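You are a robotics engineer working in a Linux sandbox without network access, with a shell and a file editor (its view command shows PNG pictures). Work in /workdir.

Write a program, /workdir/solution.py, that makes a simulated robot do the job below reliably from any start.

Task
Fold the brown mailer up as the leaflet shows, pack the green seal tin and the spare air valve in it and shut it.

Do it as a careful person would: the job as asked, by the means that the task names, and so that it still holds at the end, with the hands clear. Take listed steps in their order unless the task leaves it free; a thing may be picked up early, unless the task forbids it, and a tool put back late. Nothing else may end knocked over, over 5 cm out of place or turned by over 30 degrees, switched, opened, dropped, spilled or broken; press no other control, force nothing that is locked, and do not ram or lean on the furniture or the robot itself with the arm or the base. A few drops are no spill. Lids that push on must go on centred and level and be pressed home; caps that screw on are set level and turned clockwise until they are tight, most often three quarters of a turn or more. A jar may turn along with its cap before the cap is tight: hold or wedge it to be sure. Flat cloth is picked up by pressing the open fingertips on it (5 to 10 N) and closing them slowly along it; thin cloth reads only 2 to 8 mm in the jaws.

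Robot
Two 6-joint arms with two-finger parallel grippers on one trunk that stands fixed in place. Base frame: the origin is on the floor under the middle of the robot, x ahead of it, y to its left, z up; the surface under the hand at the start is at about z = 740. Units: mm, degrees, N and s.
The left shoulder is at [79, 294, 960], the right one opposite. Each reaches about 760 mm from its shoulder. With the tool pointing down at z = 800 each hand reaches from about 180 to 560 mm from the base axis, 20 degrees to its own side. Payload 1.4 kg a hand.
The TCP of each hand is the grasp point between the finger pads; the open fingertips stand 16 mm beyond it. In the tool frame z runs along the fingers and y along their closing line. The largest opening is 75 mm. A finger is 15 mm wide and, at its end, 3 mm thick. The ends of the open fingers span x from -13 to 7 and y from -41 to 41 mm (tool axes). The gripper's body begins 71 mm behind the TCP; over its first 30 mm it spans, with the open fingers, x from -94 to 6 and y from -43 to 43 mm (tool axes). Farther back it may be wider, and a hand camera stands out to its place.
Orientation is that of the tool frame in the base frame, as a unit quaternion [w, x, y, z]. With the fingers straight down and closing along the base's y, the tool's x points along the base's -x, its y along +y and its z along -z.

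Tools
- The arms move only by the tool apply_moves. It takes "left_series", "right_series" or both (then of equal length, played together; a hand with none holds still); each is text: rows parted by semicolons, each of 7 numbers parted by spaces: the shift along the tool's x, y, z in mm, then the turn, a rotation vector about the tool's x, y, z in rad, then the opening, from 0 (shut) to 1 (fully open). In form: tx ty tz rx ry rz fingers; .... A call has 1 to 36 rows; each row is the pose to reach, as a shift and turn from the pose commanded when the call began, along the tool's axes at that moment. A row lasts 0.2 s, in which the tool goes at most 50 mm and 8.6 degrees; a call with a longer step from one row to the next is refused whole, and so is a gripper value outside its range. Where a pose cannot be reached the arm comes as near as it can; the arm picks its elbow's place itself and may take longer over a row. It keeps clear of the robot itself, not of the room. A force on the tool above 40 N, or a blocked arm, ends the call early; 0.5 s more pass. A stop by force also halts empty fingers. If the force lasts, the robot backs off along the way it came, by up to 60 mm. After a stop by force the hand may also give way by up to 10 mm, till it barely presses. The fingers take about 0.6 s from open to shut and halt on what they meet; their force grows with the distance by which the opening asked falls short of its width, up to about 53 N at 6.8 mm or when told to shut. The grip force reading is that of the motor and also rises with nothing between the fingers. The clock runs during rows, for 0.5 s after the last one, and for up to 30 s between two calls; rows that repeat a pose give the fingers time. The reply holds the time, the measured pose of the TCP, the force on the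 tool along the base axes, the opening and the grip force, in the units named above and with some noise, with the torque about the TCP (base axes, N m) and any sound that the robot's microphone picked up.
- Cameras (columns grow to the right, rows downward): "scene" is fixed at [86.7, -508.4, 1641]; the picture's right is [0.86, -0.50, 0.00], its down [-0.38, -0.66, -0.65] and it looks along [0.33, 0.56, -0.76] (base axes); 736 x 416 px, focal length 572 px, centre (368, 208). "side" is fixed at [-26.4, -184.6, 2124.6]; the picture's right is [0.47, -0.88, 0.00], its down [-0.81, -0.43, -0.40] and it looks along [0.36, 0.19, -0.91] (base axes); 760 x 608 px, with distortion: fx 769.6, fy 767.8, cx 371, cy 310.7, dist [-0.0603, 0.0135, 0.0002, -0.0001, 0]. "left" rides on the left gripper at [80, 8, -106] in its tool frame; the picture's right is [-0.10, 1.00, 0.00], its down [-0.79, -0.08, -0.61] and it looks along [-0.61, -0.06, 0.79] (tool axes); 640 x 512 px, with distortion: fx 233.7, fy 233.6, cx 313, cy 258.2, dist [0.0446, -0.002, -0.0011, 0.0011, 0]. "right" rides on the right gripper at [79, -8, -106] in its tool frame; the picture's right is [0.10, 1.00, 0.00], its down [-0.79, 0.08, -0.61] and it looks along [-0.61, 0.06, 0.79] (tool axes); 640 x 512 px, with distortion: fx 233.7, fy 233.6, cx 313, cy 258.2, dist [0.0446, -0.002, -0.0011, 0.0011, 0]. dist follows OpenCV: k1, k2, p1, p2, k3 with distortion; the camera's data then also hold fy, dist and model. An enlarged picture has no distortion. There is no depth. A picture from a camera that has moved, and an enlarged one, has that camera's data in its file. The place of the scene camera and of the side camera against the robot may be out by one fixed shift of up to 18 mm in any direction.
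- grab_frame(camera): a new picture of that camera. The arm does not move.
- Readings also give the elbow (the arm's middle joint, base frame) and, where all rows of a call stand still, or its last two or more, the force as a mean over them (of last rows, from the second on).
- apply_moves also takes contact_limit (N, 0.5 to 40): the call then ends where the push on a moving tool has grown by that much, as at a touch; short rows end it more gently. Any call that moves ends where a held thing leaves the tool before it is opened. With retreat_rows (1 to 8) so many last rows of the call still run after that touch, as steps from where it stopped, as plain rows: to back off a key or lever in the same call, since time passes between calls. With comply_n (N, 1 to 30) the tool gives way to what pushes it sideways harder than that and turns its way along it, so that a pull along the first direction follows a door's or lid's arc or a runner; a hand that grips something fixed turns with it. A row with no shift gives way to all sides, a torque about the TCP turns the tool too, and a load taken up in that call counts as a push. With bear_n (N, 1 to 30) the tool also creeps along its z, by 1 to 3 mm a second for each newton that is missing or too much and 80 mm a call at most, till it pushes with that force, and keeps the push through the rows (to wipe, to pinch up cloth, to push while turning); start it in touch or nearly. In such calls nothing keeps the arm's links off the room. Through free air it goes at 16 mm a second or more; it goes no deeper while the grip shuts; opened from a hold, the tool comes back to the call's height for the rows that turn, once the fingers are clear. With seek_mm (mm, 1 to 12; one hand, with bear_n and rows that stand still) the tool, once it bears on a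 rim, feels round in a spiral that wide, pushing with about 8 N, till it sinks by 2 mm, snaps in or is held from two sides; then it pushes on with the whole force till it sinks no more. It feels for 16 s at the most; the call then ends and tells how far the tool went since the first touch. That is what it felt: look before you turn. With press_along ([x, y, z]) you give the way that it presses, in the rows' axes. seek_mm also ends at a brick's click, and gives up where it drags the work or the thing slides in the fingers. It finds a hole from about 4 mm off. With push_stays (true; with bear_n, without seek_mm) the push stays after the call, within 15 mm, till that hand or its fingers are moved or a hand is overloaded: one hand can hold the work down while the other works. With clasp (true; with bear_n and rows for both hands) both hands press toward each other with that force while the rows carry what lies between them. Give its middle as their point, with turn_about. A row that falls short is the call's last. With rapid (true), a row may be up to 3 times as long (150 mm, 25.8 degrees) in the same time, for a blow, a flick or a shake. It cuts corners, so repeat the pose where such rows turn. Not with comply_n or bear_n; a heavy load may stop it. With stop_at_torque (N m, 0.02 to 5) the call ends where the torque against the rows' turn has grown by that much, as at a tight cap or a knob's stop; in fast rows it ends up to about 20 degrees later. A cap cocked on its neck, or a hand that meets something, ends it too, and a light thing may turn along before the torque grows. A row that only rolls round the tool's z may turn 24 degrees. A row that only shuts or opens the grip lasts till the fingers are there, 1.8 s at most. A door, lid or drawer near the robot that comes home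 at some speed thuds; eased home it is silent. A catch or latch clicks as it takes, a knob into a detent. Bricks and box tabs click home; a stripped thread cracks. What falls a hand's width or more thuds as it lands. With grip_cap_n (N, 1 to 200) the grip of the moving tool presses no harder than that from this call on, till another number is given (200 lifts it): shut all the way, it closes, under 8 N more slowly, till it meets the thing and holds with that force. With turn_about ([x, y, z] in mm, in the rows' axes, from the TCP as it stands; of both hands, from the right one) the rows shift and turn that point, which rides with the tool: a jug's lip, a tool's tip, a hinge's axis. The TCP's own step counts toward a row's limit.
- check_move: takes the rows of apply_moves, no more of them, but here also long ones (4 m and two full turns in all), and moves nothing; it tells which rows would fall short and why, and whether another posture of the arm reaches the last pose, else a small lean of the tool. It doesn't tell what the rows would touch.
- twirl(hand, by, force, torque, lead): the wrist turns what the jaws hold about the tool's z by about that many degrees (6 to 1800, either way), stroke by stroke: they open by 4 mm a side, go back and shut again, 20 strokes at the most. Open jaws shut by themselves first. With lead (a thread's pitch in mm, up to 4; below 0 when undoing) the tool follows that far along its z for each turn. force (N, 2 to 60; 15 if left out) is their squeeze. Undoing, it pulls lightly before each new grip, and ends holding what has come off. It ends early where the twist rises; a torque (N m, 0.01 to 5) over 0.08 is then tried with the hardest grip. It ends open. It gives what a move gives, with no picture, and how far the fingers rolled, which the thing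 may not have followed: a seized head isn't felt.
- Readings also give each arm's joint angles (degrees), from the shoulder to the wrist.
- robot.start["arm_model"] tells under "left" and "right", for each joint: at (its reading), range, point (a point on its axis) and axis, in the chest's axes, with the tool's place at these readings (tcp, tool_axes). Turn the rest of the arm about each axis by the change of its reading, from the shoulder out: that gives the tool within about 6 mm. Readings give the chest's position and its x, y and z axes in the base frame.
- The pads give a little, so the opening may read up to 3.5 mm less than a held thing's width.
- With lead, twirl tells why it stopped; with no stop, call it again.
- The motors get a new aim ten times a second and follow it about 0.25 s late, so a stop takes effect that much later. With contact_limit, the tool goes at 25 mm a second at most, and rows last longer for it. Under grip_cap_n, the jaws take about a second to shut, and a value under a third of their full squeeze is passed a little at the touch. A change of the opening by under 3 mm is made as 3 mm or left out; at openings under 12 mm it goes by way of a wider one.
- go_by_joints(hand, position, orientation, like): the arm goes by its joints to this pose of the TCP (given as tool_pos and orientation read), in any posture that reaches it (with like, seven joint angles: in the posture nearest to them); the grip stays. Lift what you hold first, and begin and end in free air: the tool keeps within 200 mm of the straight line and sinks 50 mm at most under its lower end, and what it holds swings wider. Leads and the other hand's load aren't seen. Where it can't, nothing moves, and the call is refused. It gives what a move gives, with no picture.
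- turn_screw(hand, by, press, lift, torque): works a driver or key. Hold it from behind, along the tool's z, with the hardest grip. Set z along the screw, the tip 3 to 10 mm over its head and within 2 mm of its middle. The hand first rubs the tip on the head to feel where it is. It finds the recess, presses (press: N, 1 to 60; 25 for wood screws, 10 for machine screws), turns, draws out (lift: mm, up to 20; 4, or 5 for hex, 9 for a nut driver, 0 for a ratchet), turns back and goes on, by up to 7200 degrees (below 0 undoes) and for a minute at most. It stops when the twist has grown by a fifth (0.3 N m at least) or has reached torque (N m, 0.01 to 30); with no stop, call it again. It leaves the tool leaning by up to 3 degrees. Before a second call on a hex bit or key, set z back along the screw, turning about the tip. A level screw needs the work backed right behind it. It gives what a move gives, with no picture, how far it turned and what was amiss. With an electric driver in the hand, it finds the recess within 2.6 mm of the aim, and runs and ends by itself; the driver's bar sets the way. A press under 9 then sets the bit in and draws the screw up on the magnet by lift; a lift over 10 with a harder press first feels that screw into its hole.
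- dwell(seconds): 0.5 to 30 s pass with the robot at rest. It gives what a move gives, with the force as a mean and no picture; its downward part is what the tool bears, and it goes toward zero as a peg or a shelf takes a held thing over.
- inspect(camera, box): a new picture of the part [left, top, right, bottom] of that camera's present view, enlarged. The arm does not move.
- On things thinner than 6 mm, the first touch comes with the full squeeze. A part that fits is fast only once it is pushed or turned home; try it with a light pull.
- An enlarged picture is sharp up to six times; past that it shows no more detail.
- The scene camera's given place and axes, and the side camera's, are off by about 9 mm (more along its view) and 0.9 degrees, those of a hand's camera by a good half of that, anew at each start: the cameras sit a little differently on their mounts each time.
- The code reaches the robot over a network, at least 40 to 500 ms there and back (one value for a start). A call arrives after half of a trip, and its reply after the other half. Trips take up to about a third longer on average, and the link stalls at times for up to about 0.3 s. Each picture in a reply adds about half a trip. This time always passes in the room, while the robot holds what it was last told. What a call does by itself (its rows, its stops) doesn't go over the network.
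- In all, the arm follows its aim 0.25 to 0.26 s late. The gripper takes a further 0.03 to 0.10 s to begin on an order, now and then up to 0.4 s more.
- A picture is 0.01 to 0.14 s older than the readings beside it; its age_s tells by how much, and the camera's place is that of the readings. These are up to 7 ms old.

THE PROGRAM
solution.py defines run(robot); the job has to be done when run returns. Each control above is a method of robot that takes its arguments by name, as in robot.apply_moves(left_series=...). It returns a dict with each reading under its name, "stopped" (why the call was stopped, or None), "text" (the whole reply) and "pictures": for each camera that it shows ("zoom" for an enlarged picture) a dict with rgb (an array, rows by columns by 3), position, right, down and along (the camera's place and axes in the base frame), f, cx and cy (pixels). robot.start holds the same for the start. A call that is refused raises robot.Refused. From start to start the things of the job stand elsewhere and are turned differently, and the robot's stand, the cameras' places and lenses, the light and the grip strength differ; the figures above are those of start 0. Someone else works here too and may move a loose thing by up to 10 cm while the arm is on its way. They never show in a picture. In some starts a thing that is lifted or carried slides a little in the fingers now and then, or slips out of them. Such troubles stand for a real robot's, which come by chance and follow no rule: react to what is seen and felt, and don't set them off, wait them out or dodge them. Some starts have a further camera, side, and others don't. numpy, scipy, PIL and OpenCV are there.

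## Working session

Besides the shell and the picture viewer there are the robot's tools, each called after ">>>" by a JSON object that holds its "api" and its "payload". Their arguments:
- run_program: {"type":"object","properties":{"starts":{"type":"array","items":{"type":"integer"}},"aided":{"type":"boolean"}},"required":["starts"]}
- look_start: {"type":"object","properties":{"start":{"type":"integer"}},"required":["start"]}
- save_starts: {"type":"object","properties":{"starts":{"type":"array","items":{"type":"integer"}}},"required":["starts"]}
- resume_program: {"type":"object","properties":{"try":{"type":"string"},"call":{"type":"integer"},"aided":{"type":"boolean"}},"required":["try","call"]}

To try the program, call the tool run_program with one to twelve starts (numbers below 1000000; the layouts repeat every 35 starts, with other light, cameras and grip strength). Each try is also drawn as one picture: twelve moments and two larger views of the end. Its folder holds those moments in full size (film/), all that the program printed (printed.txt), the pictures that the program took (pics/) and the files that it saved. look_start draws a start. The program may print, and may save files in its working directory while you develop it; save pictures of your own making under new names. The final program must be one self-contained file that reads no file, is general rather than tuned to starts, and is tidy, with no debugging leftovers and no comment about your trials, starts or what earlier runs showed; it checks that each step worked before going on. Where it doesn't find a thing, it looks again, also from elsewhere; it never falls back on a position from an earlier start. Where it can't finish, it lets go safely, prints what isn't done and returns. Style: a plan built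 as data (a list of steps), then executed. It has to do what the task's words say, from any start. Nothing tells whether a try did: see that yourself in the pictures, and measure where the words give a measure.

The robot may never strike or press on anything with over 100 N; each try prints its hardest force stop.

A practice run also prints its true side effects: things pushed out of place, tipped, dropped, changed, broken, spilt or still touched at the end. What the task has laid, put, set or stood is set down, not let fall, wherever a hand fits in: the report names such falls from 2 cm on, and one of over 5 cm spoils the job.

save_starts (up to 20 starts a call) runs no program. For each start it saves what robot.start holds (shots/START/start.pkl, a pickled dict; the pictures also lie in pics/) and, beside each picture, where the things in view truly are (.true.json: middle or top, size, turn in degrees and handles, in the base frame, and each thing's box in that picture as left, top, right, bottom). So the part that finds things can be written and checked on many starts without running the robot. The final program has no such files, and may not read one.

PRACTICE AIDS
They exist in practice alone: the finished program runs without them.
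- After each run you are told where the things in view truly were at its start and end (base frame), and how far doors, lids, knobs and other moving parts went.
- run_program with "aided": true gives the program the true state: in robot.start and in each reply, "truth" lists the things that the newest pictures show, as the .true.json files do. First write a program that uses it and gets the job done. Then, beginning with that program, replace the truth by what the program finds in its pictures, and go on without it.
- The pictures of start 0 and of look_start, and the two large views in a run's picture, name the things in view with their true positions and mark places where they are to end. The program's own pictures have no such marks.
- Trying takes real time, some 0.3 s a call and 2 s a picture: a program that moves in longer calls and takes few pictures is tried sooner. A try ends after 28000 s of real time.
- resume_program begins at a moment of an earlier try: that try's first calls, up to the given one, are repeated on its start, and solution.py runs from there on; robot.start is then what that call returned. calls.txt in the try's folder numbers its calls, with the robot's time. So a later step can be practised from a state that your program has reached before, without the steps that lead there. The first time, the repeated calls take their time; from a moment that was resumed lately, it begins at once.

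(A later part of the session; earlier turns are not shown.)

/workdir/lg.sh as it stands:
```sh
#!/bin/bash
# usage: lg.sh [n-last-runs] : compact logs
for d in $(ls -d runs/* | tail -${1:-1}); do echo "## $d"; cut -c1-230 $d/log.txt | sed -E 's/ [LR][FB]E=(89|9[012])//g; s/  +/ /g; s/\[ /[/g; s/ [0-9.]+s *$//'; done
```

```bash
cd /workdir && ./lg.sh | head -44 | cut -c1-170
```

```text
## runs/148_start25
 270 501 == 9 roll the right side in
 276 510 pulled l[-91 6 23] lag[0 0 -2] F[-2 -2 6] g3 r[37 -56 36] lag[-2 2 2] F[-2 3 7] g2 front=80 back=89 RT=-0 d [2 2] -1 
 280 515 spoilt l[-91 5 23] lag[0 0 -2] F[-2 -1 7] g2 r[72 -75 77] lag[-3 0 1] F[-4 5 -2] g40 front=80 back=90 RT=-0 d [2 2] -1 
 283 518 loc lock_side:2078 [439 0 -88] err [-1 2 1] front=80 RBE=88 mis 0.03 
 292 535 loc roll_side:1682 [433 3 -91] err [-2 2 0] front=80 RFE=97 RT=77 mis 0.07 
 295 541 == 10 lock the right side
 297 542 1716 l[-89 6 23] lag[-1 -1 -2] F[-1 -2 7] g2 r[84 -11 34] lag[-4 3 4] F[2 -4 4] g20 front=80 back=90 RT=74 RI=90 d [2 2] -0 
 299 545 1717 l[-88 6 23] lag[-1 -1 -2] F[-3 -3 8] g2 r[88 -10 37] lag[-1 4 2] F[1 5 -6] g8 front=80 back=90 RT=68 RI=112 d [1 2] -0 
 301 548 1725 l[-89 6 23] lag[0 -1 -2] F[-2 0 5] g2 r[89 -10 30] lag[1 4 2] F[3 -7 23] g9 front=80 back=90 RT=66 RI=113 d [2 2] -0 
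 303 550 1725 l[-89 6 23] lag[0 -1 -2] F[-2 -3 8] g2 r[89 -9 27] lag[1 5 0] F[0 -2 14] g9 front=80 back=90 RT=66 RI=113 d [2 2] -0 
 305 552 1725 l[-89 6 23] lag[0 -1 -2] F[-2 -3 7] g2 r[89 -8 21] lag[1 6 -2] F[2 -1 9] g9 front=80 back=90 RT=66 RI=114 d [2 2] -0 
 307 555 1725 l[-89 6 23] lag[-1 -1 -2] F[-2 -2 7] g2 r[89 -9 17] lag[1 5 -2] F[1 -2 8] g9 front=80 back=90 RT=66 RI=114 d [2 2] -0 
 309 557 1726 l[-89 6 23] lag[0 -1 -2] F[-2 -2 7] g2 r[84 -8 18] lag[-5 3 1] F[3 -4 3] g30 front=80 back=90 RT=61 RI=101 d [2 3] 1 
 312 562 1690 l[-89 6 23] lag[0 -1 -2] F[-1 -2 7] g2 r[171 -93 150] lag[1 0 0] F[-2 5 0] g75 front=80 back=90 RT=43 RI=68 d [2 2] -0 
 314 562 loc straighten_walls:1691 [433 3 -91] err [-1 2 1] front=80 back=90(-1) RT=43 RI=68 mis 0.07 
 316 566 1692 l[-89 5 23] lag[0 -1 -2] F[0 -1 5] g2 r[70 -67 77] lag[-3 4 1] F[3 -5 0] g40 front=80 back=90 RT=43 RI=68 d [2 2] -1 
 318 568 1693 l[-91 5 23] lag[0 -1 -2] F[1 -1 5] g2 r[32 -56 37] lag[-3 5 2] F[3 -4 2] g40 front=81 back=90 RT=42 RI=68 d [4 5] 1 
 323 573 1695 l[-90 6 23] lag[0 -1 -2] F[0 -1 5] g2 r[35 -53 36] lag[-2 4 2] F[1 -1 0] g2 front=82 back=90 RT=42 RI=68 d [3 3] 0 
 325 575 1697 l[-89 6 23] lag[0 -1 -2] F[-3 -5 7] g3 r[35 -53 36] lag[-2 5 2] F[1 -1 0] g2 front=83 back=91 RT=42 RI=68 d [3 3] 0 
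 327 577 1699 l[-89 7 20] lag[-2 -2 -5] F[-1 -1 3] g3 r[37 -51 33] lag[-1 3 -2] F[0 -4 12] g2 front=89 back=92 RT=42 RI=68 d [1 2] 1 
 329 579 1701 l[-89 6 20] lag[-1 -3 -5] F[-3 0 4] g2 r[37 -51 33] lag[-1 3 -2] F[0 -3 11] g2 front=89 back=92 RT=42 RI=68 d [1 2] 1 
 331 582 1702 l[-89 7 20] lag[-1 -3 -5] F[-2 -1 5] g2 r[38 -53 29] lag[2 -2 -4] F[2 -5 2] g40 front=89 back=92 RT=42 RI=68 d [1 2] 1 
 333 584 1703 l[-90 6 20] lag[-1 -3 -5] F[-1 1 2] g2 r[71 -68 75] lag[-1 3 -1] F[-4 4 -2] g40 front=89 back=92 RT=42 RI=68 d [2 1] 0 
 335 586 1705 l[-90 6 20] lag[-1 -3 -5] F[0 1 3] g2 r[168 -100 149] lag[1 -2 -1] F[-1 4 1] g75 front=89 back=92 RT=42 RI=67 d [2 2] 1 
 337 586 loc straighten_walls:1706 [434 3 -89] err [-1 2 0] front=89 back=92(-0) RFE=97 RT=42 RI=67 mis 0.06 
 339 593 STOP lock_side:1743 stopped in row 7 (right hand): the force on the tool passed its limit at 48 N (the readings are from after the
 340 594 PRINT lock the right side: stopped in row 7 (right hand): the force on the tool passed its limit at 48 N (the readings are from after the stop); the commanded po
 346 604 PRINT NOT DONE 10 lock the right side
```

```bash
cd /workdir; wc -l lib/*.py; cat lib/h_job.py
```

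```text
    89 lib/a_math.py
   262 lib/b_arm.py
   174 lib/c_view.py
   197 lib/d_mailer.py
   129 lib/dev.py
    68 lib/e_eyes.py
   135 lib/f_poses.py
    85 lib/g_room.py
   851 lib/h_job.py
    55 lib/i_plan.py
  2045 total
# ---------------------------------------------------------------- the steps
# Each starts with free hands or with the hold that the step before has left, and raises Failed if its check fails.

CARRIER = {TIN: LEFT, VALVE: RIGHT}
GRIP_WIDTH = {TIN: (47, 56), VALVE: (19, 36)}
GRIP_OFFSET = {TIN: 6, VALVE: 10}
FULL_GRIP = 200
HELD_FRONT = 86
# Rows of the flap's angle, the fingers' outward lean, their opening and, if given, their push.
SIDE_RAISING = (30, 52, 0), (50, 52, 10), (70, 50, 25), (88, 48, 40)
SIDE_ROLLING = (20, 46, 40, 33), (45, 42, 42, 33), (70, 40, 44, 31), (95, 42, 48, 28)
SIDE_SETTING = (115, 34, 45, 28), (135, 22, 36, 29, 2), (160, 8, 22, 31, 1)


class Job:
    def __init__(self, robot):
        self.body = Body(robot)
        self.eyes = Eyes(self.body)
        self.move = self.body.move
        self.mailer = self.holder = self.carried = self.room = None
        self.stations, self.seen, self.locked = {}, {}, []
        self.floor = 0.0

    # ---- looking

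    def watch(self, *hands):
        """Brings these hands to where they overlook the mailer."""
        away = {hand: pose for hand in hands for pose in [lookout(hand, self.mailer)]
                if np.linalg.norm(pose.tip - self.body.pose(hand).tip) > 30 or self.body.gap(hand) < 70}
        if away:
            self.move(away, step=40, swing=True)
        for hand, pose in away.items():
            if np.linalg.norm(self.body.lag(hand)) > 18:
                self.body.jump(hand, pose)

    def locate(self, *loose, doubt=15):
        """Corrects the mailer's place, which may be so many millimetres out, and its loose creases from both hands' pictures."""
        self.follow()
        views = [self.eyes.look(hand) for hand in HANDS]
        fits = [fit_mailer(views, self.mailer, loose, doubt)]
        if fits[0][1] > 0.07 and doubt >= 15:
            fits.append(fit_mailer(views, search_mailer(views, self.mailer, loose), loose, doubt))
        fitted, misfit = min(fits, key=lambda fit: fit[1])
        require(misfit < 0.15, "the mailer does not look as it should")
        self.mailer.place, self.mailer.angles = fitted.place, fitted.angles
        if self.holder:
            self.attach(self.holder[0])

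    def likeliest(self, crease, *angles):
        """Takes for a crease the one of these angles that both hands' pictures bear out best."""
        m, views = self.mailer, [self.eyes.look(hand) for hand in HANDS]
        m.angles[crease] = max(angles, key=lambda angle: m.changed(np.r_[m.place, angle], [crease]).agreement(views))
        return m.angles[crease]

    def find_blank(self):
        """Finds the flat blank wherever it lies, first from the lookouts, then with the scene camera too."""
        self.watch(*HANDS)
        views = [self.eyes.look(hand) for hand in HANDS]
        for more in ([], ["scene"]):
            maps = [view.from_above(BOARD, 1.0 * view.card - view.table)[0] for view in views + [*map(self.eyes.grab, more)]]
            blank, share = match_blank(sum(maps), np.arange(0, 360, 4))
            if share > 0.9:
                self.mailer.place = blank.place
                return self.locate()
        raise Failed("the blank is not in view")

    def survey(self):
        """Finds table and blank, and calibrates both arms and their cameras on the blank."""
        body, eyes = self.body, self.eyes
        eyes.sightings = []
        for hand in HANDS:
            body.arms[hand].calibration = np.zeros(len(CALIBRATION_SPREAD))
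            body.jump(hand, pointing(vec(320, -220 * SIDE[hand], TABLE + 200), 180, 5))
        self.move({hand: body.aimed(hand).moved(gap=75) for hand in HANDS}, hold=2)
        views = [eyes.look(hand) for hand in HANDS] + [eyes.grab("scene")]
        edge = find_table(views)
        evidence = sum(view.from_above(BOARD, 1.0 * view.card - view.table)[0] for view in views)
        self.mailer, share = match_blank(evidence, np.arange(0, 360, 4))
        require(share > 0.6, "the blank is not in view")
        self.watch(*HANDS)
        for hand in HANDS:
            mounted = False
            for pose in calibration_tour(hand, *self.mailer.place[:2]):
                self.move({hand: pose}, step=40, swing=True, hold=1)
                view = eyes.look(hand)
                mounted = mounted or eyes.find_mount(hand, view)
                eyes.sight_blank(hand, view, self.mailer)
            self.watch(hand)
        for hand in HANDS:
            view = eyes.look(hand)
            eyes.sight_blank(hand, view, self.mailer)
            misses = [miss for miss, sighting in zip(eyes.miss, eyes.sightings) if sighting[0] == hand]
            require(sum(miss < 3 for miss in misses) >= max(6, len(misses) - 1), "the pictures of the blank disagree")
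            views.append(view)
        for name in CARRIER:
            found = Sighting.best(find_thing(view, name) for view in views)
            self.seen[name] = [found.centre] if found else []
        self.plan_stations(edge)

    def plan_stations(self, edge):
        for y, height in ((240, 170), (330, 210)):
            self.move({LEFT: pointing(vec(365, y, TABLE + height), 180, 28, 75)}, step=40, swing=True)
            leaflet = find_leaflet(self.eyes.look(LEFT), edge)
            if leaflet:
                self.room = Room(self.body.arms, edge, *leaflet)
                self.stations = {name: self.room.station(name) for name in STATIONS}
                return
        raise Failed("the leaflet is not in view")

    # ---- holding the mailer

    def attach(self, hand):
        pose = self.body.pose(hand)
        self.holder = hand, self.mailer.local(pose.tip), self.mailer.axes.T @ pose.R

    def holds(self, hand):
        return self.holder is not None and self.holder[0] == hand

    def follow(self):
        """Takes the mailer's place from the hand that holds it."""
        if self.holder:
            (hand, tip, axes), m = self.holder, self.mailer
            pose = self.body.pose(hand)
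            m.place[2] = wrap(heading(pose.R[:, 1]) - heading(axes[:, 1]))
            m.place[:2] = (pose.tip - m.axes @ tip)[:2]

    def stands_at(self, station):
        off = self.mailer.place - self.stations[station]
        return np.linalg.norm(off[:2]) < 20 and abs(wrap(off[2])) < 5

    def carry(self, station, lift=20):
        """Sets the held mailer down where the next step can reach it, and leans on it a little."""
        self.follow()
        (hand, tip, axes), start = self.holder, self.mailer.place
        way = self.stations[station] - start
        way[2] = wrap(way[2])

        def at(part, height, press=0):
            m = Mailer(start + part * way)
            return Pose(m.point(tip) + height * UP, m.axes @ axes, push=(0, 0, -press))

        parts = 0, 0.25, 0.5, 0.75, 1
        self.watch(OTHER[hand])
        self.move({hand: [at(part, lift) for part in parts] + [at(1, 10)],
                   OTHER[hand]: [lookout(OTHER[hand], Mailer(start + part * way)) for part in parts]}, step=20)
        self.move({hand: [at(1, 1), at(1, 1, 5)]}, step=4)
        require(self.body.gap(hand) > 1, "the mailer has slipped")
        self.locate()

    def bring(self, station, *loose):
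        """Moves the box by its front wall, unless it stands well where it is."""
        self.watch(*HANDS)
        self.locate(*loose)
        if not self.stands_at(station) and self.room.spare(station, self.mailer.place).min() < 25:
            self.hold_front(RIGHT)
            self.carry(station, 10)
            self.release_front()
            self.watch(RIGHT)
            self.locate(*loose)

    def present(self, hand):
        """Has the other hand hold the box where this one can work on its own side."""
        if self.holder and not self.stands_at(hand):
            self.carry(hand)
        (self.hold_side if OTHER[hand] in self.locked else self.hold_front)(OTHER[hand])
        if not self.stands_at(hand):
            self.carry(hand)

    def hold_front(self, hand):
        if self.holds(hand):
            return
        self.release_front()
        m = self.mailer
        self.watch(*HANDS)
        self.locate("back")
        angle = m.angles["front"]
        self.move({hand: front_grip(m, hand, angle, 50, up=100)}, step=35, swing=True)
        self.move({hand: front_grip(m, hand, angle, 50)}, step=15)
        self.body.settle(hand)
        self.move({hand: front_grip(m, hand, angle, 0)}, hold=2, grip_cap_n=FULL_GRIP)
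        require(1 < self.body.gap(hand) < 5, "the front wall is not in the jaws")
        self.move({hand: front_grip(m, hand, HELD_FRONT, press=9)}, step=10)
        m.angles["front"] = HELD_FRONT
        self.attach(hand)
        self.locate()

    def release_front(self, angle=88):
        if self.holder:
            self.follow()
            (hand, _, _), m, self.holder = self.holder, self.mailer, None
            lean = about(m.axes[:, 0], m.angles["front"] - angle)
            pose = self.body.pose(hand).turned(m.point(FRONT_CREASE), lean)
            m.angles["front"] = angle
            self.move({hand: pose}, step=10)
            self.move({hand: pose.moved(gap=36)}, hold=1)
            self.move({hand: [pose.moved(lean @ UP * 40), pose.moved(lean @ m.axes @ (30 * SIDE[hand], -25, 80))]}, step=25)

    def hold_side(self, hand):
        """Takes hold of a locked side wall."""
        if not self.holds(hand):
            self.watch(*HANDS)
            self.locate()
            self.move({hand: side_grip(self.mailer, hand, 100, 30, y=-56)}, step=30, swing=True)
            self.grip_side(hand)
            self.attach(hand)

    def grip_side(self, hand):
        m = self.mailer
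        self.move({hand: side_grip(m, hand, 36, 30)}, step=12, grip_cap_n=FULL_GRIP)
        self.body.settle(hand)
        self.move({hand: side_grip(m, hand, 36)}, hold=3, grip_cap_n=25)
        require(5 < self.body.gap(hand) < 14, "the side wall is not in the jaws")
        self.move({hand: side_grip(m, hand, 36, press=6)}, step=5)

    def release_side(self, hand):
        self.follow()
        self.holder, pose = None, self.body.pose(hand)
        self.move({hand: [pose, pose.moved(gap=30)]}, step=10, hold=2, grip_cap_n=FULL_GRIP)
        self.move({hand: pose.moved(self.mailer.axes @ (0, -20, 70))}, step=20)

    def let_go(self):
        """Lowers what is carried just over the table, opens both hands and draws them back along their fingers."""
        carrier, self.carried = self.carried, None
        if carrier and self.body.pose(carrier).tip[2] < TABLE + 55:
            pose = self.body.pose(carrier)
            self.move({carrier: Pose(vec(*pose.tip[:2], TABLE + 11), pose.R)}, step=8)
        self.follow()
        hands, self.holder = sorted(HANDS, key=lambda hand: self.body.arms[hand].push[2], reverse=True), None
        for hand in hands:
            pose = self.body.pose(hand)
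            if pose.tip[2] < TABLE + 230:
                self.move({hand: pose}, step=10)
                self.move({hand: pose.moved(gap=min(75, self.body.gap(hand) + 20))}, hold=2, grip_cap_n=FULL_GRIP)
                self.move({hand: pose.moved(25 * UP - 55 * pose.R[:, 2])}, step=15)

    # ---- the loose things

    def find(self, name):
        """Looks for a thing from above: where it was last seen, then all over its side of the table."""
        hand = CARRIER[name]
        spots = [(self.room.edge + x, -SIDE[hand] * y) for y in (300, 170, 450) for x in (80, 200, 330)]
        for spot in self.seen[name] + spots:
            for _ in range(3):
                toward = heading(self.body.arms[hand].shoulder[:2] - spot)
                poses = [pointing(vec(*spot, TABLE + 110) + level(toward) * (2 * lean - 30), toward, lean, 75)
                         for lean in (5, 10, 0, 15, -5, -10, *range(20, 75, 5))]
                pose = max(poses, key=lambda each: min(self.room.clearance(hand, each), 30))
                if self.room.clearance(hand, pose) < 0:
                    break
                self.move({hand: pose}, step=40, swing=True)
                found = find_thing(self.eyes.look(hand), name)
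                if not found:
                    break
                close, spot = np.linalg.norm(found.centre - spot) < 50, found.centre
                if close and found.whole:
                    self.seen[name] = [spot]
                    return found.centre, found.yaw
        raise Failed(f"the {name} is not in view")

    def best_grasp(self, name, centre, yaw, leans):
        """The camera's heading and the lean with which the thing can be taken; None if it is out of reach."""
        def spare(grasp):
            return min(self.room.clearance(CARRIER[name], pointing(vec(*centre, TABLE + height), *grasp)) for height in (9, 70))

        cameras = np.arange(90, 271, 15) if name == TIN else (yaw, yaw + 180)
        grasp = max(((camera, lean) for camera in cameras for lean in leans),
                    key=lambda each: min(spare(each), 35) - abs(each[1] - PACKING_LEAN) / 10 - 2 * cos(each[0]))
        return grasp if spare(grasp) > 12 else None

    def pull_nearer(self, name, centre):
        """Presses a fingertip on a thing that lies too far away to be gripped, and draws it toward the robot."""
        hand = CARRIER[name]
        toward, goal = heading(self.body.arms[hand].shoulder[:2] - centre), centre + 130 * unit(self.parking(name) - centre)

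        def at(lean, place, height, press=0):
            axes = frame(-level(toward) * sin(lean) - UP * cos(lean), level(toward + 90 * SIDE[hand]))
            return Pose(vec(*place, TABLE + height), axes, 0, push=(0, 0, -press))

        leans = [lean for lean in (45, 55, 62, 68) if all(self.room.clearance(hand, at(lean, place, 20)) > 15 for place in (centre, goal))]
        require(leans, f"the {name} is out of reach")
        self.move({hand: at(leans[0], centre, 90)}, step=30, swing=True)
        self.move({hand: at(leans[0], centre, 38)}, step=10)
        self.body.settle(hand)
        stroke = (centre, 24), (centre, 19, 6), (goal, 19, 6), (goal, 22), (goal, 100)
        self.move({hand: [at(leans[0], *row) for row in stroke]}, step=8)
        self.seen[name] = [goal]

    def pick(self, name, leans):
        """Takes a thing off the table; gives the lean of the grasp."""
        hand = CARRIER[name]
        for _ in range(5):
            centre, yaw = self.find(name)
            grasp = self.best_grasp(name, centre, yaw, leans)
            if grasp is None:
                self.pull_nearer(name, centre)
                continue

            def at(height, gap=None):
                return pointing(vec(*centre, TABLE + height) + GRIP_OFFSET[name] * level(grasp[0]), *grasp, gap)

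            self.move({hand: at(60, 75)}, step=30, swing=True, grip_cap_n=FULL_GRIP)
            self.body.settle(hand)
< truncated lines 315-570 >
...      self.move({LEFT: lifted(25, 190, 45)}, step=15)
        return False

    def raise_front(self):
        """Takes the front wall, brings the base down under it and creases it."""
        m, hand = self.mailer, RIGHT
        self.watch(*HANDS)
        self.locate("back")

        def grip(angle, tipped=0, **more):
            return front_grip(m, hand, angle, tipped=tipped, **more)

        tipped = m.angles["back"]
        self.move({hand: grip(tipped, tipped, gap=50, up=100)}, step=25, swing=True)
        self.move({hand: grip(tipped, tipped, gap=50)}, step=20)
        self.body.settle(hand)
        self.move({hand: grip(tipped, tipped, gap=0)}, hold=3, grip_cap_n=FULL_GRIP)
        require(1 < self.body.gap(hand) < 5, "the front wall is not in the jaws")
        self.move({hand: [grip(90 - 4 * part, tipped * part) for part in np.linspace(1, 0, 7)[1:]]}, step=15)
        m.tipped = False
        self.move({hand: [grip(angle, press=4) for angle in (100, 112, 124, 136, 147)]}, step=10)
        self.body.wait(8)
        self.move({hand: [grip(angle, press=2) for angle in (130, 115, 100)] + [grip(HELD_FRONT, press=6)]}, step=15)
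        m.angles.update(front=HELD_FRONT, back=62)
        self.locate("back")
        self.attach(hand)
        self.carry(LEFT, 30)

    def fold_ears(self, hand):
        m = self.mailer
        self.present(hand)

        def front(angle, radius=37, height=36, force=0):
            return ear_pusher(m, hand, -1, angle, np.interp(angle, (0, 90), (12, 0)), 0, radius, height, force)

        def back_from_behind(angle):
            forward = np.interp(angle, (0, 60), (10, 25))
            return ear_pusher(m, hand, 1, angle, forward, -95, 22 + 6 * sin(angle), 22 + 10 * sin(angle), 3.5)

        def back(angle, radius=31, force=0):
            return ear_pusher(m, hand, 1, angle, np.interp(angle, (20, 90), (38, 21)), 9, radius, 28, force)

        self.move({hand: front(-25, height=90)}, step=35, swing=True)
        self.move({hand: [front(-25)] + [front(angle, force=2) for angle in range(0, 141, 20)] + [front(168, force=4)]}, step=12)
        self.body.wait(5)
        self.move({hand: [front(130), front(100), front(65), front(55, 70, 70)]}, step=20)
        m.angles[hand + " front ear"] = 95
        self.follow()
        self.move({hand: [leaning(m, hand, (x, y, 22), 48, 10, -90) for x, y in ((185, 20), (170, 92), (112, 92))]}, step=20)
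        self.move({hand: [back_from_behind(angle) for angle in range(0, 91, 18)]}, step=12)
        self.follow()
        self.move({hand: [leaning(m, hand, (165, 15, 40), 48, 30, -95), leaning(m, hand, (150, 48, 30), 48, 38, 5)]
                   + [back(angle, force=2.5) for angle in range(22, 163, 20)] + [back(180, force=4.5)]}, step=12)
        self.body.wait(7)
        self.move({hand: [back(135, 26), back(100, 24), leaning(m, hand, (150, 20, 70), 48, 21, 10)]}, step=20)
        m.angles.update({hand + " back ear": 92, "back": 62})
        self.watch(hand)
        self.locate("back")

    def pinch_ears(self, hand, y, height, back=90):
        """Shuts the jaws on what stands of the ears at this spot."""
        m = self.mailer
        self.move({hand: ear_grip(m, hand, y - 10, 90, 44, back=back)}, step=30, swing=True)
        self.move({hand: ear_grip(m, hand, y, height, 44, back=back)}, step=12, grip_cap_n=FULL_GRIP)
        self.move({hand: ear_grip(m, hand, y, height, 16, back=back)}, hold=1)
        self.body.settle(hand)
        self.move({hand: ear_grip(m, hand, y, height, back=back)}, hold=3)
        require(1 < self.body.gap(hand) < 5, "the ear is not in the jaws")

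    def square_walls(self, hand):
        """One hand draws the back wall upright by its ear; the other pinches both its ears, which holds both walls upright."""
        m, other = self.mailer, OTHER[hand]
        self.present(hand)
        back = m.angles["back"]
        self.pinch_ears(hand, 20, 38, back)
        self.move({hand: [ear_grip(m, hand, 20, 38, back=angle, press=2) for angle in np.linspace(back, 88, 4)[1:]]}, step=5)
        m.angles["back"] = 87
        self.release_front()
        self.attach(hand)
        self.watch(other)
        for _ in range(3):
            self.locate("back")
            short = 87 - m.angles["back"]
            if abs(short) < 1.3:
                break
            self.move({hand: self.body.aimed(hand).turned(m.point(BACK_CREASE), about(m.axes[:, 0], short), push=(0, 0, -2))}, step=5)
            self.attach(hand)
        self.pinch_ears(other, 9, 26)
        self.move({other: self.body.pose(other).moved(push=(0, 0, -3))}, step=5)
        self.release_side(hand)
        self.attach(other)
        self.watch(hand)
        self.locate("back")
        require(m.angles["back"] > 84, "the back wall is not upright")

    def raise_side(self, hand):
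        """Lifts the box to get a fingertip under the side flap, and pushes the flap upright."""
        m, other = self.mailer, OTHER[hand]
        self.present(hand)
        held = self.body.aimed(other)
        self.move({hand: straddle(m, hand, 250, 70, 52), other: held.moved(42 * UP)}, step=30, swing=True)
        self.move({hand: straddle(m, hand, 240, 12, 52)}, step=15)
        self.body.settle(hand)
        self.move({hand: straddle(m, hand, 200, 12, 52)}, step=10)
        self.move({hand: side_raiser(m, hand, 11, 52, 0, 1), other: held.moved(10 * UP)}, step=7)
        self.move({hand: side_raiser(m, hand, 15, 52, 0, 1), other: held}, step=3)
        self.move({hand: [side_raiser(m, hand, *row) for row in SIDE_RAISING]}, step=10)

    def roll_side(self, hand):
        """Raises the side flap, and rolls its inner wall over the ears and down."""
        m = self.mailer
        self.raise_side(hand)
        self.move({hand: [side_roller(m, hand, *row) for row in SIDE_ROLLING]}, step=7)
        m.angles.update({hand + " outer": 89, hand + " top": 90, hand + " inner": 12, hand + " front ear": 89, hand + " back ear": 89})
        self.locate()
        for row in SIDE_SETTING:
            self.move({hand: side_roller(m, hand, *row)}, step=4)

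    def straighten_walls(self, hand):
        """Draws the front wall upright while the other hand, with a slack pinch on its ears, does so for the back wall."""
        m, body, other = self.mailer, self.body, OTHER[hand]
        clear_of_front = front_grip(m, hand, 85, 40, up=75).moved(m.axes @ (35 * SIDE[hand], -10, 0))
        self.watch(hand)
        self.locate("back")
        self.move({hand: clear_of_front}, step=35, swing=True)
        self.move({hand: front_grip(m, hand, 85, 40)}, step=15)
        body.settle(hand)
        self.move({hand: front_grip(m, hand, 85, 0)}, hold=2, grip_cap_n=FULL_GRIP)
        require(1 < body.gap(hand) < 5, "the front wall is not in the jaws")
        self.move({other: body.aimed(other)}, hold=3, grip_cap_n=4)
        upright = about(m.axes[:, 0], max(0, 89 - m.angles["back"]))
        self.move({hand: front_grip(m, hand, 91, press=6),
                   other: body.aimed(other).turned(m.point(BACK_CREASE), upright, push=(0, 0, -3))}, step=2, hold=3)
        self.move({other: body.aimed(other)}, hold=3, grip_cap_n=FULL_GRIP)
        self.move({hand: [body.pose(hand), body.pose(hand).moved(gap=40)]}, hold=2)
        self.move({hand: clear_of_front}, step=15)
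        m.angles["front"] = 88
        self.watch(hand)
        self.locate("back")

    def stroke_side(self, hand):
        """Squeezes the inner wall against the outer one and strokes it down in a slackening grip; tells whether its tab clicked."""
        m, body, clicks = self.mailer, self.body, self.body.clicks

        def grip(height, gap=0, press=0):
            return side_grip(m, hand, height, gap, press, 30, -12)

        for _ in range(5):
            self.move({hand: grip(31, 20)}, step=5, hold=1, grip_cap_n=FULL_GRIP)
            self.move({hand: grip(35)}, step=2, hold=3)
            if body.gap(hand) < 12:
                break
        require(6 < body.gap(hand) < 12, "the inner wall does not come up to the outer one")
        height = 32
        for squeeze in (16, 10, 7, 4):
            if body.clicks == clicks:
                height -= np.clip((28 - body.force(hand)[2]) / 4, 0, 4)
                self.move({hand: grip(height, press=7)}, step=1.5, hold=3, grip_cap_n=squeeze)
        self.move({hand: body.pose(hand).moved(gap=30)}, hold=3, grip_cap_n=FULL_GRIP)
        return body.clicks > clicks

    def leave_side(self, hand):
        self.move({hand: self.body.aimed(hand).moved(self.mailer.axes @ (0, -42, 75))}, step=20)

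    def lock_side(self, hand):
        """Clicks the rolled side in. Its tab finds the slot only while the front and back walls stand upright."""
        m, other = self.mailer, OTHER[hand]
        m.angles.update({hand + " outer": 90, hand + " top": 85, hand + " inner": 95})
        for attempt in range(6):
            if self.stroke_side(hand):
                break
            if attempt % 2 == 0 and not self.locked:
                self.leave_side(hand)
                self.straighten_walls(hand)
                self.move({hand: side_grip(m, hand, 100, 30, y=-56)}, step=30, swing=True)
                self.move({hand: side_grip(m, hand, 36, 30)}, step=12)
        else:
            raise Failed("the side wall's tab has not clicked")
        m.angles.update(front=89, back=90)
        self.locked.append(hand)
        if other in self.locked:
            self.leave_side(hand)
            self.carry("wings")
            self.release_side(other)
        else:
            self.grip_side(hand)
            self.release_side(other)
            self.attach(hand)
            self.watch(other)
            self.locate()

    def hold_lid(self, hand):
        """Pinches lid and flap together at their crease, and leans on the box through them."""
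        m = self.mailer
        self.bring("wings", "lid")
        self.move({hand: lid_grip(m, hand, 0, 50, 100, 45, 36)}, step=30, swing=True)
        self.move({hand: lid_grip(m, hand, 0, -8, 55, 35, 36)}, step=15)
        self.body.settle(hand)
        self.move({hand: lid_grip(m, hand, 0, -8, 55, 35, 0)}, hold=3, grip_cap_n=FULL_GRIP)
        require(1 < self.body.gap(hand) < 5, "the lid is not in the jaws")
        self.move({hand: lid_grip(m, hand, 0, -8, 55, 35, press=7)}, step=5)
        self.attach(hand)

    def fold_wing(self, hand):
        m, other = self.mailer, OTHER[hand]
        self.hold_lid(other)
        self.move({hand: wing_pusher(m, hand, 0, 90, 28)}, step=30, swing=True)
        self.follow()
        self.move({hand: wing_pusher(m, hand, 0, behind=28)}, step=15)
        self.move({hand: [wing_pusher(m, hand, angle, force=3) for angle in range(0, 161, 20)]}, step=10)
        self.body.wait(5)
        self.move({hand: [wing_pusher(m, hand, angle) for angle in (130, 100, 70)] + [wing_pusher(m, hand, 50, 80)]}, step=15)
        self.follow()
        self.holder = None
        self.move({other: lid_grip(m, other, 0, -8, 55, 35)}, step=5)
        self.move({other: lid_grip(m, other, 0, -8, 55, 35, 30)}, hold=2)
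        self.move({other: [lid_grip(m, other, 0, 50, 100, 45), lid_grip(m, other, 0, 40, 170, 45)]}, step=25)
        self.watch(*HANDS)
        require(self.likeliest(hand + " wing", 0, 15, 92) == 92, "the wing has sprung back")

    def fold_flap(self, hand):
        m = self.mailer
        self.bring("flap", "lid", "flap")

        def grip(angle, gap=None, press=0, up=24, x=30):
            return lid_grip(m, hand, angle, up, x, 30, gap, press)

        start = max(m.angles["flap"], 0)
        self.move({hand: grip(start, 36, up=65, x=70)}, step=30, swing=True)
        self.move({hand: grip(start, 36)}, step=15)
        self.body.settle(hand)
        self.move({hand: grip(start, 0)}, hold=3, grip_cap_n=FULL_GRIP)
        require(1 < self.body.gap(hand) < 5, "the flap is not in the jaws")
        self.move({hand: [grip(angle, press=8) for angle in np.linspace(start, 80, 5)]}, step=10)
        self.body.wait(3)
        self.move({hand: [grip(65, press=4), grip(50, press=2)]}, step=10)
        self.move({hand: grip(50, 24)}, hold=2)
        self.move({hand: grip(50, up=80, x=62)}, step=20)
        m.angles["flap"] = 46
        self.watch(hand)
        self.locate("lid", "flap")
        require(m.angles["flap"] > 30, "the flap springs back too far")

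    def tuck_flap(self, hand):
        """Wedges lid and flap in the jaws, and swings them down till the flap is behind the front wall."""
        m, body = self.mailer, self.body
        m.angles.update(lid=min(m.angles["lid"], 20), flap=min(m.angles["flap"], 60))
        self.watch(*HANDS)
        self.locate("lid", "flap")
        lid, flap = m.angles["lid"], m.angles["flap"]
        self.move({hand: roof_grip(m, hand, lid, flap, 44, above=25)}, step=25, swing=True)
        self.move({hand: roof_grip(m, hand, lid, flap, 44, above=4)}, step=10)
        body.settle(hand)
        self.move({hand: [roof_grip(m, hand, max(lid, row[0]), *row[1:], press=4)
                          for row in ((2, 68, 46), (4, 88, 48), (8, 105, 44), (14, 120))]}, step=6)
        m.angles.update(lid=24, flap=115)
        for enough in (111, 109, 107, 107):
            self.move({hand: body.aimed(hand).moved(gap=body.gap(hand) - 4, push=(0, 0, -4))}, hold=2)
            self.locate("lid", "flap")
            if m.angles["flap"] > enough:
                break
            self.move({hand: roof_grip(m, hand, m.angles["lid"], 122, press=5)}, step=4)
            m.angles.update(lid=m.angles["lid"] + 8, flap=118)
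        else:
            raise Failed("the flap does not bend far enough to pass the front wall")
        pose, hinge, lid, gap = body.pose(hand), m.point(LID_CREASE), m.angles["lid"], body.gap(hand)
        self.move({hand: [pose.turned(hinge, about(m.axes[:, 0], angle - lid), push=(0, 0, -3))
                          for angle in np.linspace(lid, 66, 6)[1:]]}, step=6)
        self.move({hand: [lid_pusher(m, hand, *row) for row in (
            (71, (66 - lid) / 2, gap, 3), (75, 5, gap + 2, 3), (82, 0, 44, 4), (90, 0, 48, 6))]}, step=5, hold=2)
        self.move({hand: body.aimed(hand).moved(60 * UP)}, step=15)
        m.angles.update(lid=84, flap=90)
        self.watch(hand)
        self.locate("lid", "flap")
        require(m.angles["lid"] > 70 and m.angles["flap"] > 80, "the flap is not behind the front wall")

    def press_lid(self, hand):
        m = self.mailer
        self.watch(*HANDS)
        self.locate("lid")

        def at(height, press=0):
            return m.tool(hand, (0, -25, height), (-0.4, 0.2, -1), (1, -1, 0), 0, (0, 0, -press))

        self.move({hand: at(125)}, step=25, swing=True)
        self.move({hand: [at(68, 2), at(64, 5)]}, step=6, hold=2)
        self.move({hand: at(130)}, step=15)
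        m.angles.update(lid=90, flap=89)
        self.watch(hand)
        self.body.wait(3)
        self.locate("lid")
        require(m.angles["lid"] > LID_SHUT - 2, "the lid does not stay shut")
```

```bash
cd /workdir; cat lib/i_plan.py; cat lib/f_poses.py; cat mk.py
```

```text
# ---------------------------------------------------------------- the plan

@dataclass
class Step:
    name: str
    action: object
    arguments: tuple = ()
    tries: int = 3


PLAN = [
    Step("find the blank and calibrate", Job.survey),
    Step("make room: the valve", Job.clear, (VALVE,), 5),
    Step("make room: the tin", Job.clear, (TIN,), 5),
    Step("turn the blank", Job.turn_blank),
    Step("raise the back wall", Job.raise_back),
    Step("raise the front wall", Job.raise_front),
    Step("fold the left ears in", Job.fold_ears, (LEFT,)),
    Step("fold the right ears in", Job.fold_ears, (RIGHT,)),
    Step("hold both walls upright", Job.square_walls, (RIGHT,), 1),
    Step("roll the right side in", Job.roll_side, (RIGHT,), 1),
    Step("lock the right side", Job.lock_side, (RIGHT,), 1),
    Step("roll the left side in", Job.roll_side, (LEFT,), 1),
    Step("lock the left side", Job.lock_side, (LEFT,), 1),
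    Step("pack the valve", Job.pack, (VALVE, 33), 5),
    Step("pack the tin", Job.pack, (TIN, 25), 5),
    Step("fold the right wing", Job.fold_wing, (RIGHT,)),
    Step("fold the left wing", Job.fold_wing, (LEFT,)),
    Step("fold the tuck flap", Job.fold_flap, (RIGHT,)),
    Step("tuck the flap in", Job.tuck_flap, (RIGHT,)),
    Step("press the lid home", Job.press_lid, (RIGHT,)),
]


def carry_out(step, job, refusal):
    for _ in range(step.tries):
        try:
            step.action(job, *step.arguments)
            return True
        except (Failed, refusal) as trouble:
            print(f"{step.name}: {trouble}")
        try:
            job.let_go()
        except (Failed, refusal) as trouble:
            print(f"letting go: {trouble}")
    return False


def run(robot):
    job = Job(robot)
    for number, step in enumerate(PLAN):
        if not carry_out(step, job, robot.Refused):
            print("Not done:", "; ".join(rest.name for rest in PLAN[number:]))
            return
    print("The mailer is folded, packed and shut.")
# ---------------------------------------------------------------- poses of the hands
# Those that take a hand are written for the right one and mirrored for the left.

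X_AXIS = vec(1, 0, 0)
PACKING_LEAN = 30


def pointing(point, camera, lean, gap=None, push=(0, 0, 0)):
    """Fingers down, leaning toward the camera, which stands at this heading from them."""
    side = level(camera)
    return Pose(point, frame(-side * sin(lean) - UP * cos(lean), side), gap, push=push)


def lookout(hand, m):
    """Open fingers that point at the mailer from the hand's own side."""
    s, (x, y) = SIDE[hand], np.clip(m.place[:2], (410, -240), (460, 60))
    aside = 170 + 35 * max(0, s * cos(m.place[2]))
    return Pose(vec(x - 95, y - aside * s, TABLE + 150), frame((0.35, 0.55 * s, -0.75), (-0.5, -0.8 * s, 0)), 75)


def calibration_tour(hand, x, y):
    s = -SIDE[hand]
    for ahead, aside, height, yaw, inward, forward in (
            (0, 20, 110, 0, 0, 0), (0, 40, 50, -45, 0, 0), (-20, 40, 50, 0, 35, 0), (0, 20, 50, 90, 30, 0),
            (0, 40, 50, 60, 0, 0), (20, 40, 50, 0, -5, 35), (-60, 70, 50, 20, -15, -5), (-30, 90, 60, -10, 50, 10)):
        axes = about(X_AXIS, -s * inward) @ about((0, 1, 0), -forward) @ about(UP, -s * yaw) @ np.diag([-1.0, 1, -1])
        yield Pose(vec(np.clip(x, 350, 410) + ahead, s * (aside + max(s * y, -20)), TABLE + height), axes, 75)


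def back_pin(m, height, press=0, y=92, lean=52):
    """A shut fingertip that pins the back wall to the table."""
    return m.tool(RIGHT, (15, y, height), (-0.25, -sin(lean), -cos(lean)), X_AXIS, 0, (0, -press / 8, -press), vec(-1, 3, 16))


def lifter(m, y, height, pitch=-3, inward=0, press=0, lean=0, gap=0):
    """A fingertip at the blank's front edge: of shut jaws the inner one's back, of open jaws the outer one's pad."""
    along = (-sin(lean), sin(pitch) * cos(lean), -cos(pitch) * cos(lean))
    return m.tool(RIGHT, (25, y, height), along, X_AXIS, gap, (0, inward, -press), vec(-1, gap / 2 or -3, 16))


def lifter_on_arc(m, angle, radius=164.3, pitch=-3, radial=0, along=0, lean=0, floor=-2, gap=0):
    """The same fingertip on its way round the back crease."""
    return lifter(m, BACK_CREASE[1] - radius * cos(angle), floor + radius * sin(angle), pitch,
                  radial * cos(angle) + along * sin(angle), radial * sin(angle) - along * cos(angle), lean, gap)


def front_grip(m, hand, angle, gap=None, press=0, up=33, tipped=0):
    """Jaws on the front wall, which stands at this angle to the table."""
    x, lean = 40, 24
    rise = vec(0, -cos(angle), sin(angle))
    foot = BACK_CREASE + vec(x, -103 * cos(tipped), 103 * sin(tipped))
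    return m.tool(hand, foot + up * rise, -rise * cos(lean) - X_AXIS * sin(lean), X_AXIS, gap, (0, 0, -press))


def leaning(m, hand, point, outward, forward, camera, gap=0, push=(0, 0, 0)):
    along = (-np.tan(np.radians(outward)), np.tan(np.radians(forward)), -1)
    return m.tool(hand, point, along, level(camera), gap, push)


def ear_pusher(m, hand, end, angle, forward, camera, radius, height, force=0):
    """A shut fingertip behind the front (end -1) or back (end 1) ear, folded so far."""
    point = (90 + radius * cos(angle) + 8 * sin(angle), end * (51.5 - radius * sin(angle) + 8 * cos(angle)), height)
    return leaning(m, hand, point, 48, forward, camera, push=force * vec(-sin(angle), -end * cos(angle), 0))


def straddle(m, hand, x, height, outward=0, gap=0, push=(0, 0, 0), forward=30, y=-16):
    """Jaws across a side wall, placed by the inner fingertip."""
    pose = leaning(m, hand, (x, y, height), outward, forward, -90, gap, push)
    across = pose.R[:, 1] * np.sign(pose.R[:, 1] @ m.axes[:, 0] * SIDE[hand])
    return pose.moved(across * gap / 2, push=pose.push)


def side_raiser(m, hand, angle, outward, gap, force=1.5):
    """The inner fingertip under the side flap, raised so far."""
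    radius = np.interp(angle, (10, 50), (108, 92))
    x, height = 93.3 + radius * cos(angle) + 4 * sin(angle), 1.5 + radius * sin(angle) - 4 * cos(angle)
    return straddle(m, hand, x, height, outward, gap, force * vec(-sin(angle), 0, cos(angle)))


def side_roller(m, hand, angle, outward, gap, radius, force=3, press=0):
    """The inner fingertip on the inner wall, rolled so far over the outer one."""
    centre = vec(np.interp(angle, (0, 180), (93.3, 86.6)), np.interp(angle, (0, 90, 180), (63, 66, 63)))
    x, height = centre + radius * vec(-sin(angle), cos(angle)) + 2.5 * vec(cos(angle), sin(angle))
    return straddle(m, hand, x, height, outward, gap, -force * vec(cos(angle), 0, sin(angle)) - press * UP)


def side_grip(m, hand, height, gap=0, press=0, forward=32, y=-16):
    """Jaws centred on a standing side wall."""
    return straddle(m, hand, 90 - gap / 2, height, 0, gap, (0, 0, -press), forward, y)


def ear_grip(m, hand, y, height, gap=0, press=0, back=90):
    """Jaws across the ears; they turn with the back wall, which stands at this angle."""
    pose = straddle(m, hand, 90 - gap / 2, height, 0, gap, forward=44, y=y)
    return pose.turned(m.point(BACK_CREASE), about(m.axes[:, 0], back - 90), gap, (0, 0, -press))


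def packer(m, hand, x, y, height):
    """Jaws that carry a thing over or into the box."""
    return m.tool(hand, (x, y, height), (0, sin(PACKING_LEAN), -cos(PACKING_LEAN)), (0, -1, 0))


def over_box(m, hand, x, y, height, gap, press=0):
    """Nearly upright fingers over or in the open box; the camera looks down into it."""
    return m.tool(hand, (x, y, height), (-sin(12), sin(11), -1), X_AXIS, gap, (0, 0, -press))


def lid_grip(m, hand, flap, up, x, lean, gap=None, press=0):
    """Jaws on the tuck flap, folded so far, over the upright lid; below the crease they hold the lid too."""
    rise = vec(0, -sin(flap), cos(flap))
    return m.tool(hand, LID_CREASE + vec(x, 0, 99.5) + up * rise, -rise * cos(lean) - X_AXIS * sin(lean), X_AXIS, gap, (0, 0, -press))


def wing_pusher(m, hand, angle, radius=32, behind=7, up=62, force=0):
    """A shut fingertip behind a wing of the upright lid, folded so far."""
    point = LID_CREASE + vec(82 + radius * cos(angle) + behind * sin(angle), behind * cos(angle) - radius * sin(angle), up)
    return m.tool(hand, point, (-sin(58), 0, -cos(58)), (0, -0.3, 1), 0, force * vec(-sin(angle), -cos(angle), 0))


def roof_grip(m, hand, lid, flap, gap=None, above=0, press=0):
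    """Upright jaws over the flap's crease, the front fingertip on the flap and the other on the lid."""
    tip = LID_CREASE + 99.5 * vec(0, -sin(lid), cos(lid)) + 38 * vec(0, -sin(lid + flap), cos(lid + flap))
    tip = tip + (2 + above) * vec(0, cos(lid + flap), sin(lid + flap))
    if gap is None:
        gap = ((LID_CREASE - tip) @ vec(0, cos(lid), sin(lid)) + BOARD / 2) / cos(lid)
    return m.tool(hand, tip + vec(5, gap / 2, 0), (-sin(32), 0, -cos(32)), X_AXIS, gap, (0, 0, -press), vec(6, 0, 16))


def lid_pusher(m, hand, lid, tilt, gap, press):
    """The rear one of these fingertips on the lid, shut so far; the jaws tilt toward the front."""
    point = LID_CREASE + 76 * vec(0, -sin(lid), cos(lid)) + vec(5, 0, BOARD / 2)
    along = about(X_AXIS, tilt) @ (-sin(32), 0, -cos(32))
    return m.tool(hand, point, along, X_AXIS, gap, (0, 0, -press), vec(6, -SIDE[hand] * gap / 2, 16))


# usage: mk.py [final] [first=N last=N crutch=N ck=RUN,RUN name=CK extra=file]
import sys,base64,glob,pickle
o=dict(a.split('=') if '=' in a else (a,1) for a in sys.argv[1:])
src=''.join(open(f).read() for f in sorted(glob.glob('/workdir/lib/[a-z]_*.py')))
if 'final' not in o:
    src+=open('/workdir/lib/dev.py').read()
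    first=o.get('first','0'); states=[]
    for ck in (o['ck'].split(',') if 'ck' in o else []):
        for f in sorted(glob.glob(f"/workdir/runs/{ck}/ck_{o.get('name',first)}.pkl") or glob.glob(f"/workdir/runs/{ck}_*/ck_{o.get('name',first)}.pkl")):
            raw=open(f,'rb').read(); states.append(base64.b64encode(raw)); print('resume',f.split('/')[-2],'call',pickle.loads(raw)[0])
    src+=f"FIRST,LAST,CRUTCH={first},{o.get('last',99)},{o.get('crutch',0)}\nSTATE={states!r}\n"
    for f in (o['extra'].split(',') if 'extra' in o else []): src+=open(f).read()
open('/workdir/solution.py','w').write(src); compile(src,'solution.py','exec')
```

```bash
cd /workdir; python3 mk.py final; wc solution.py
```

```text
 1916 11602 96272 solution.py
```

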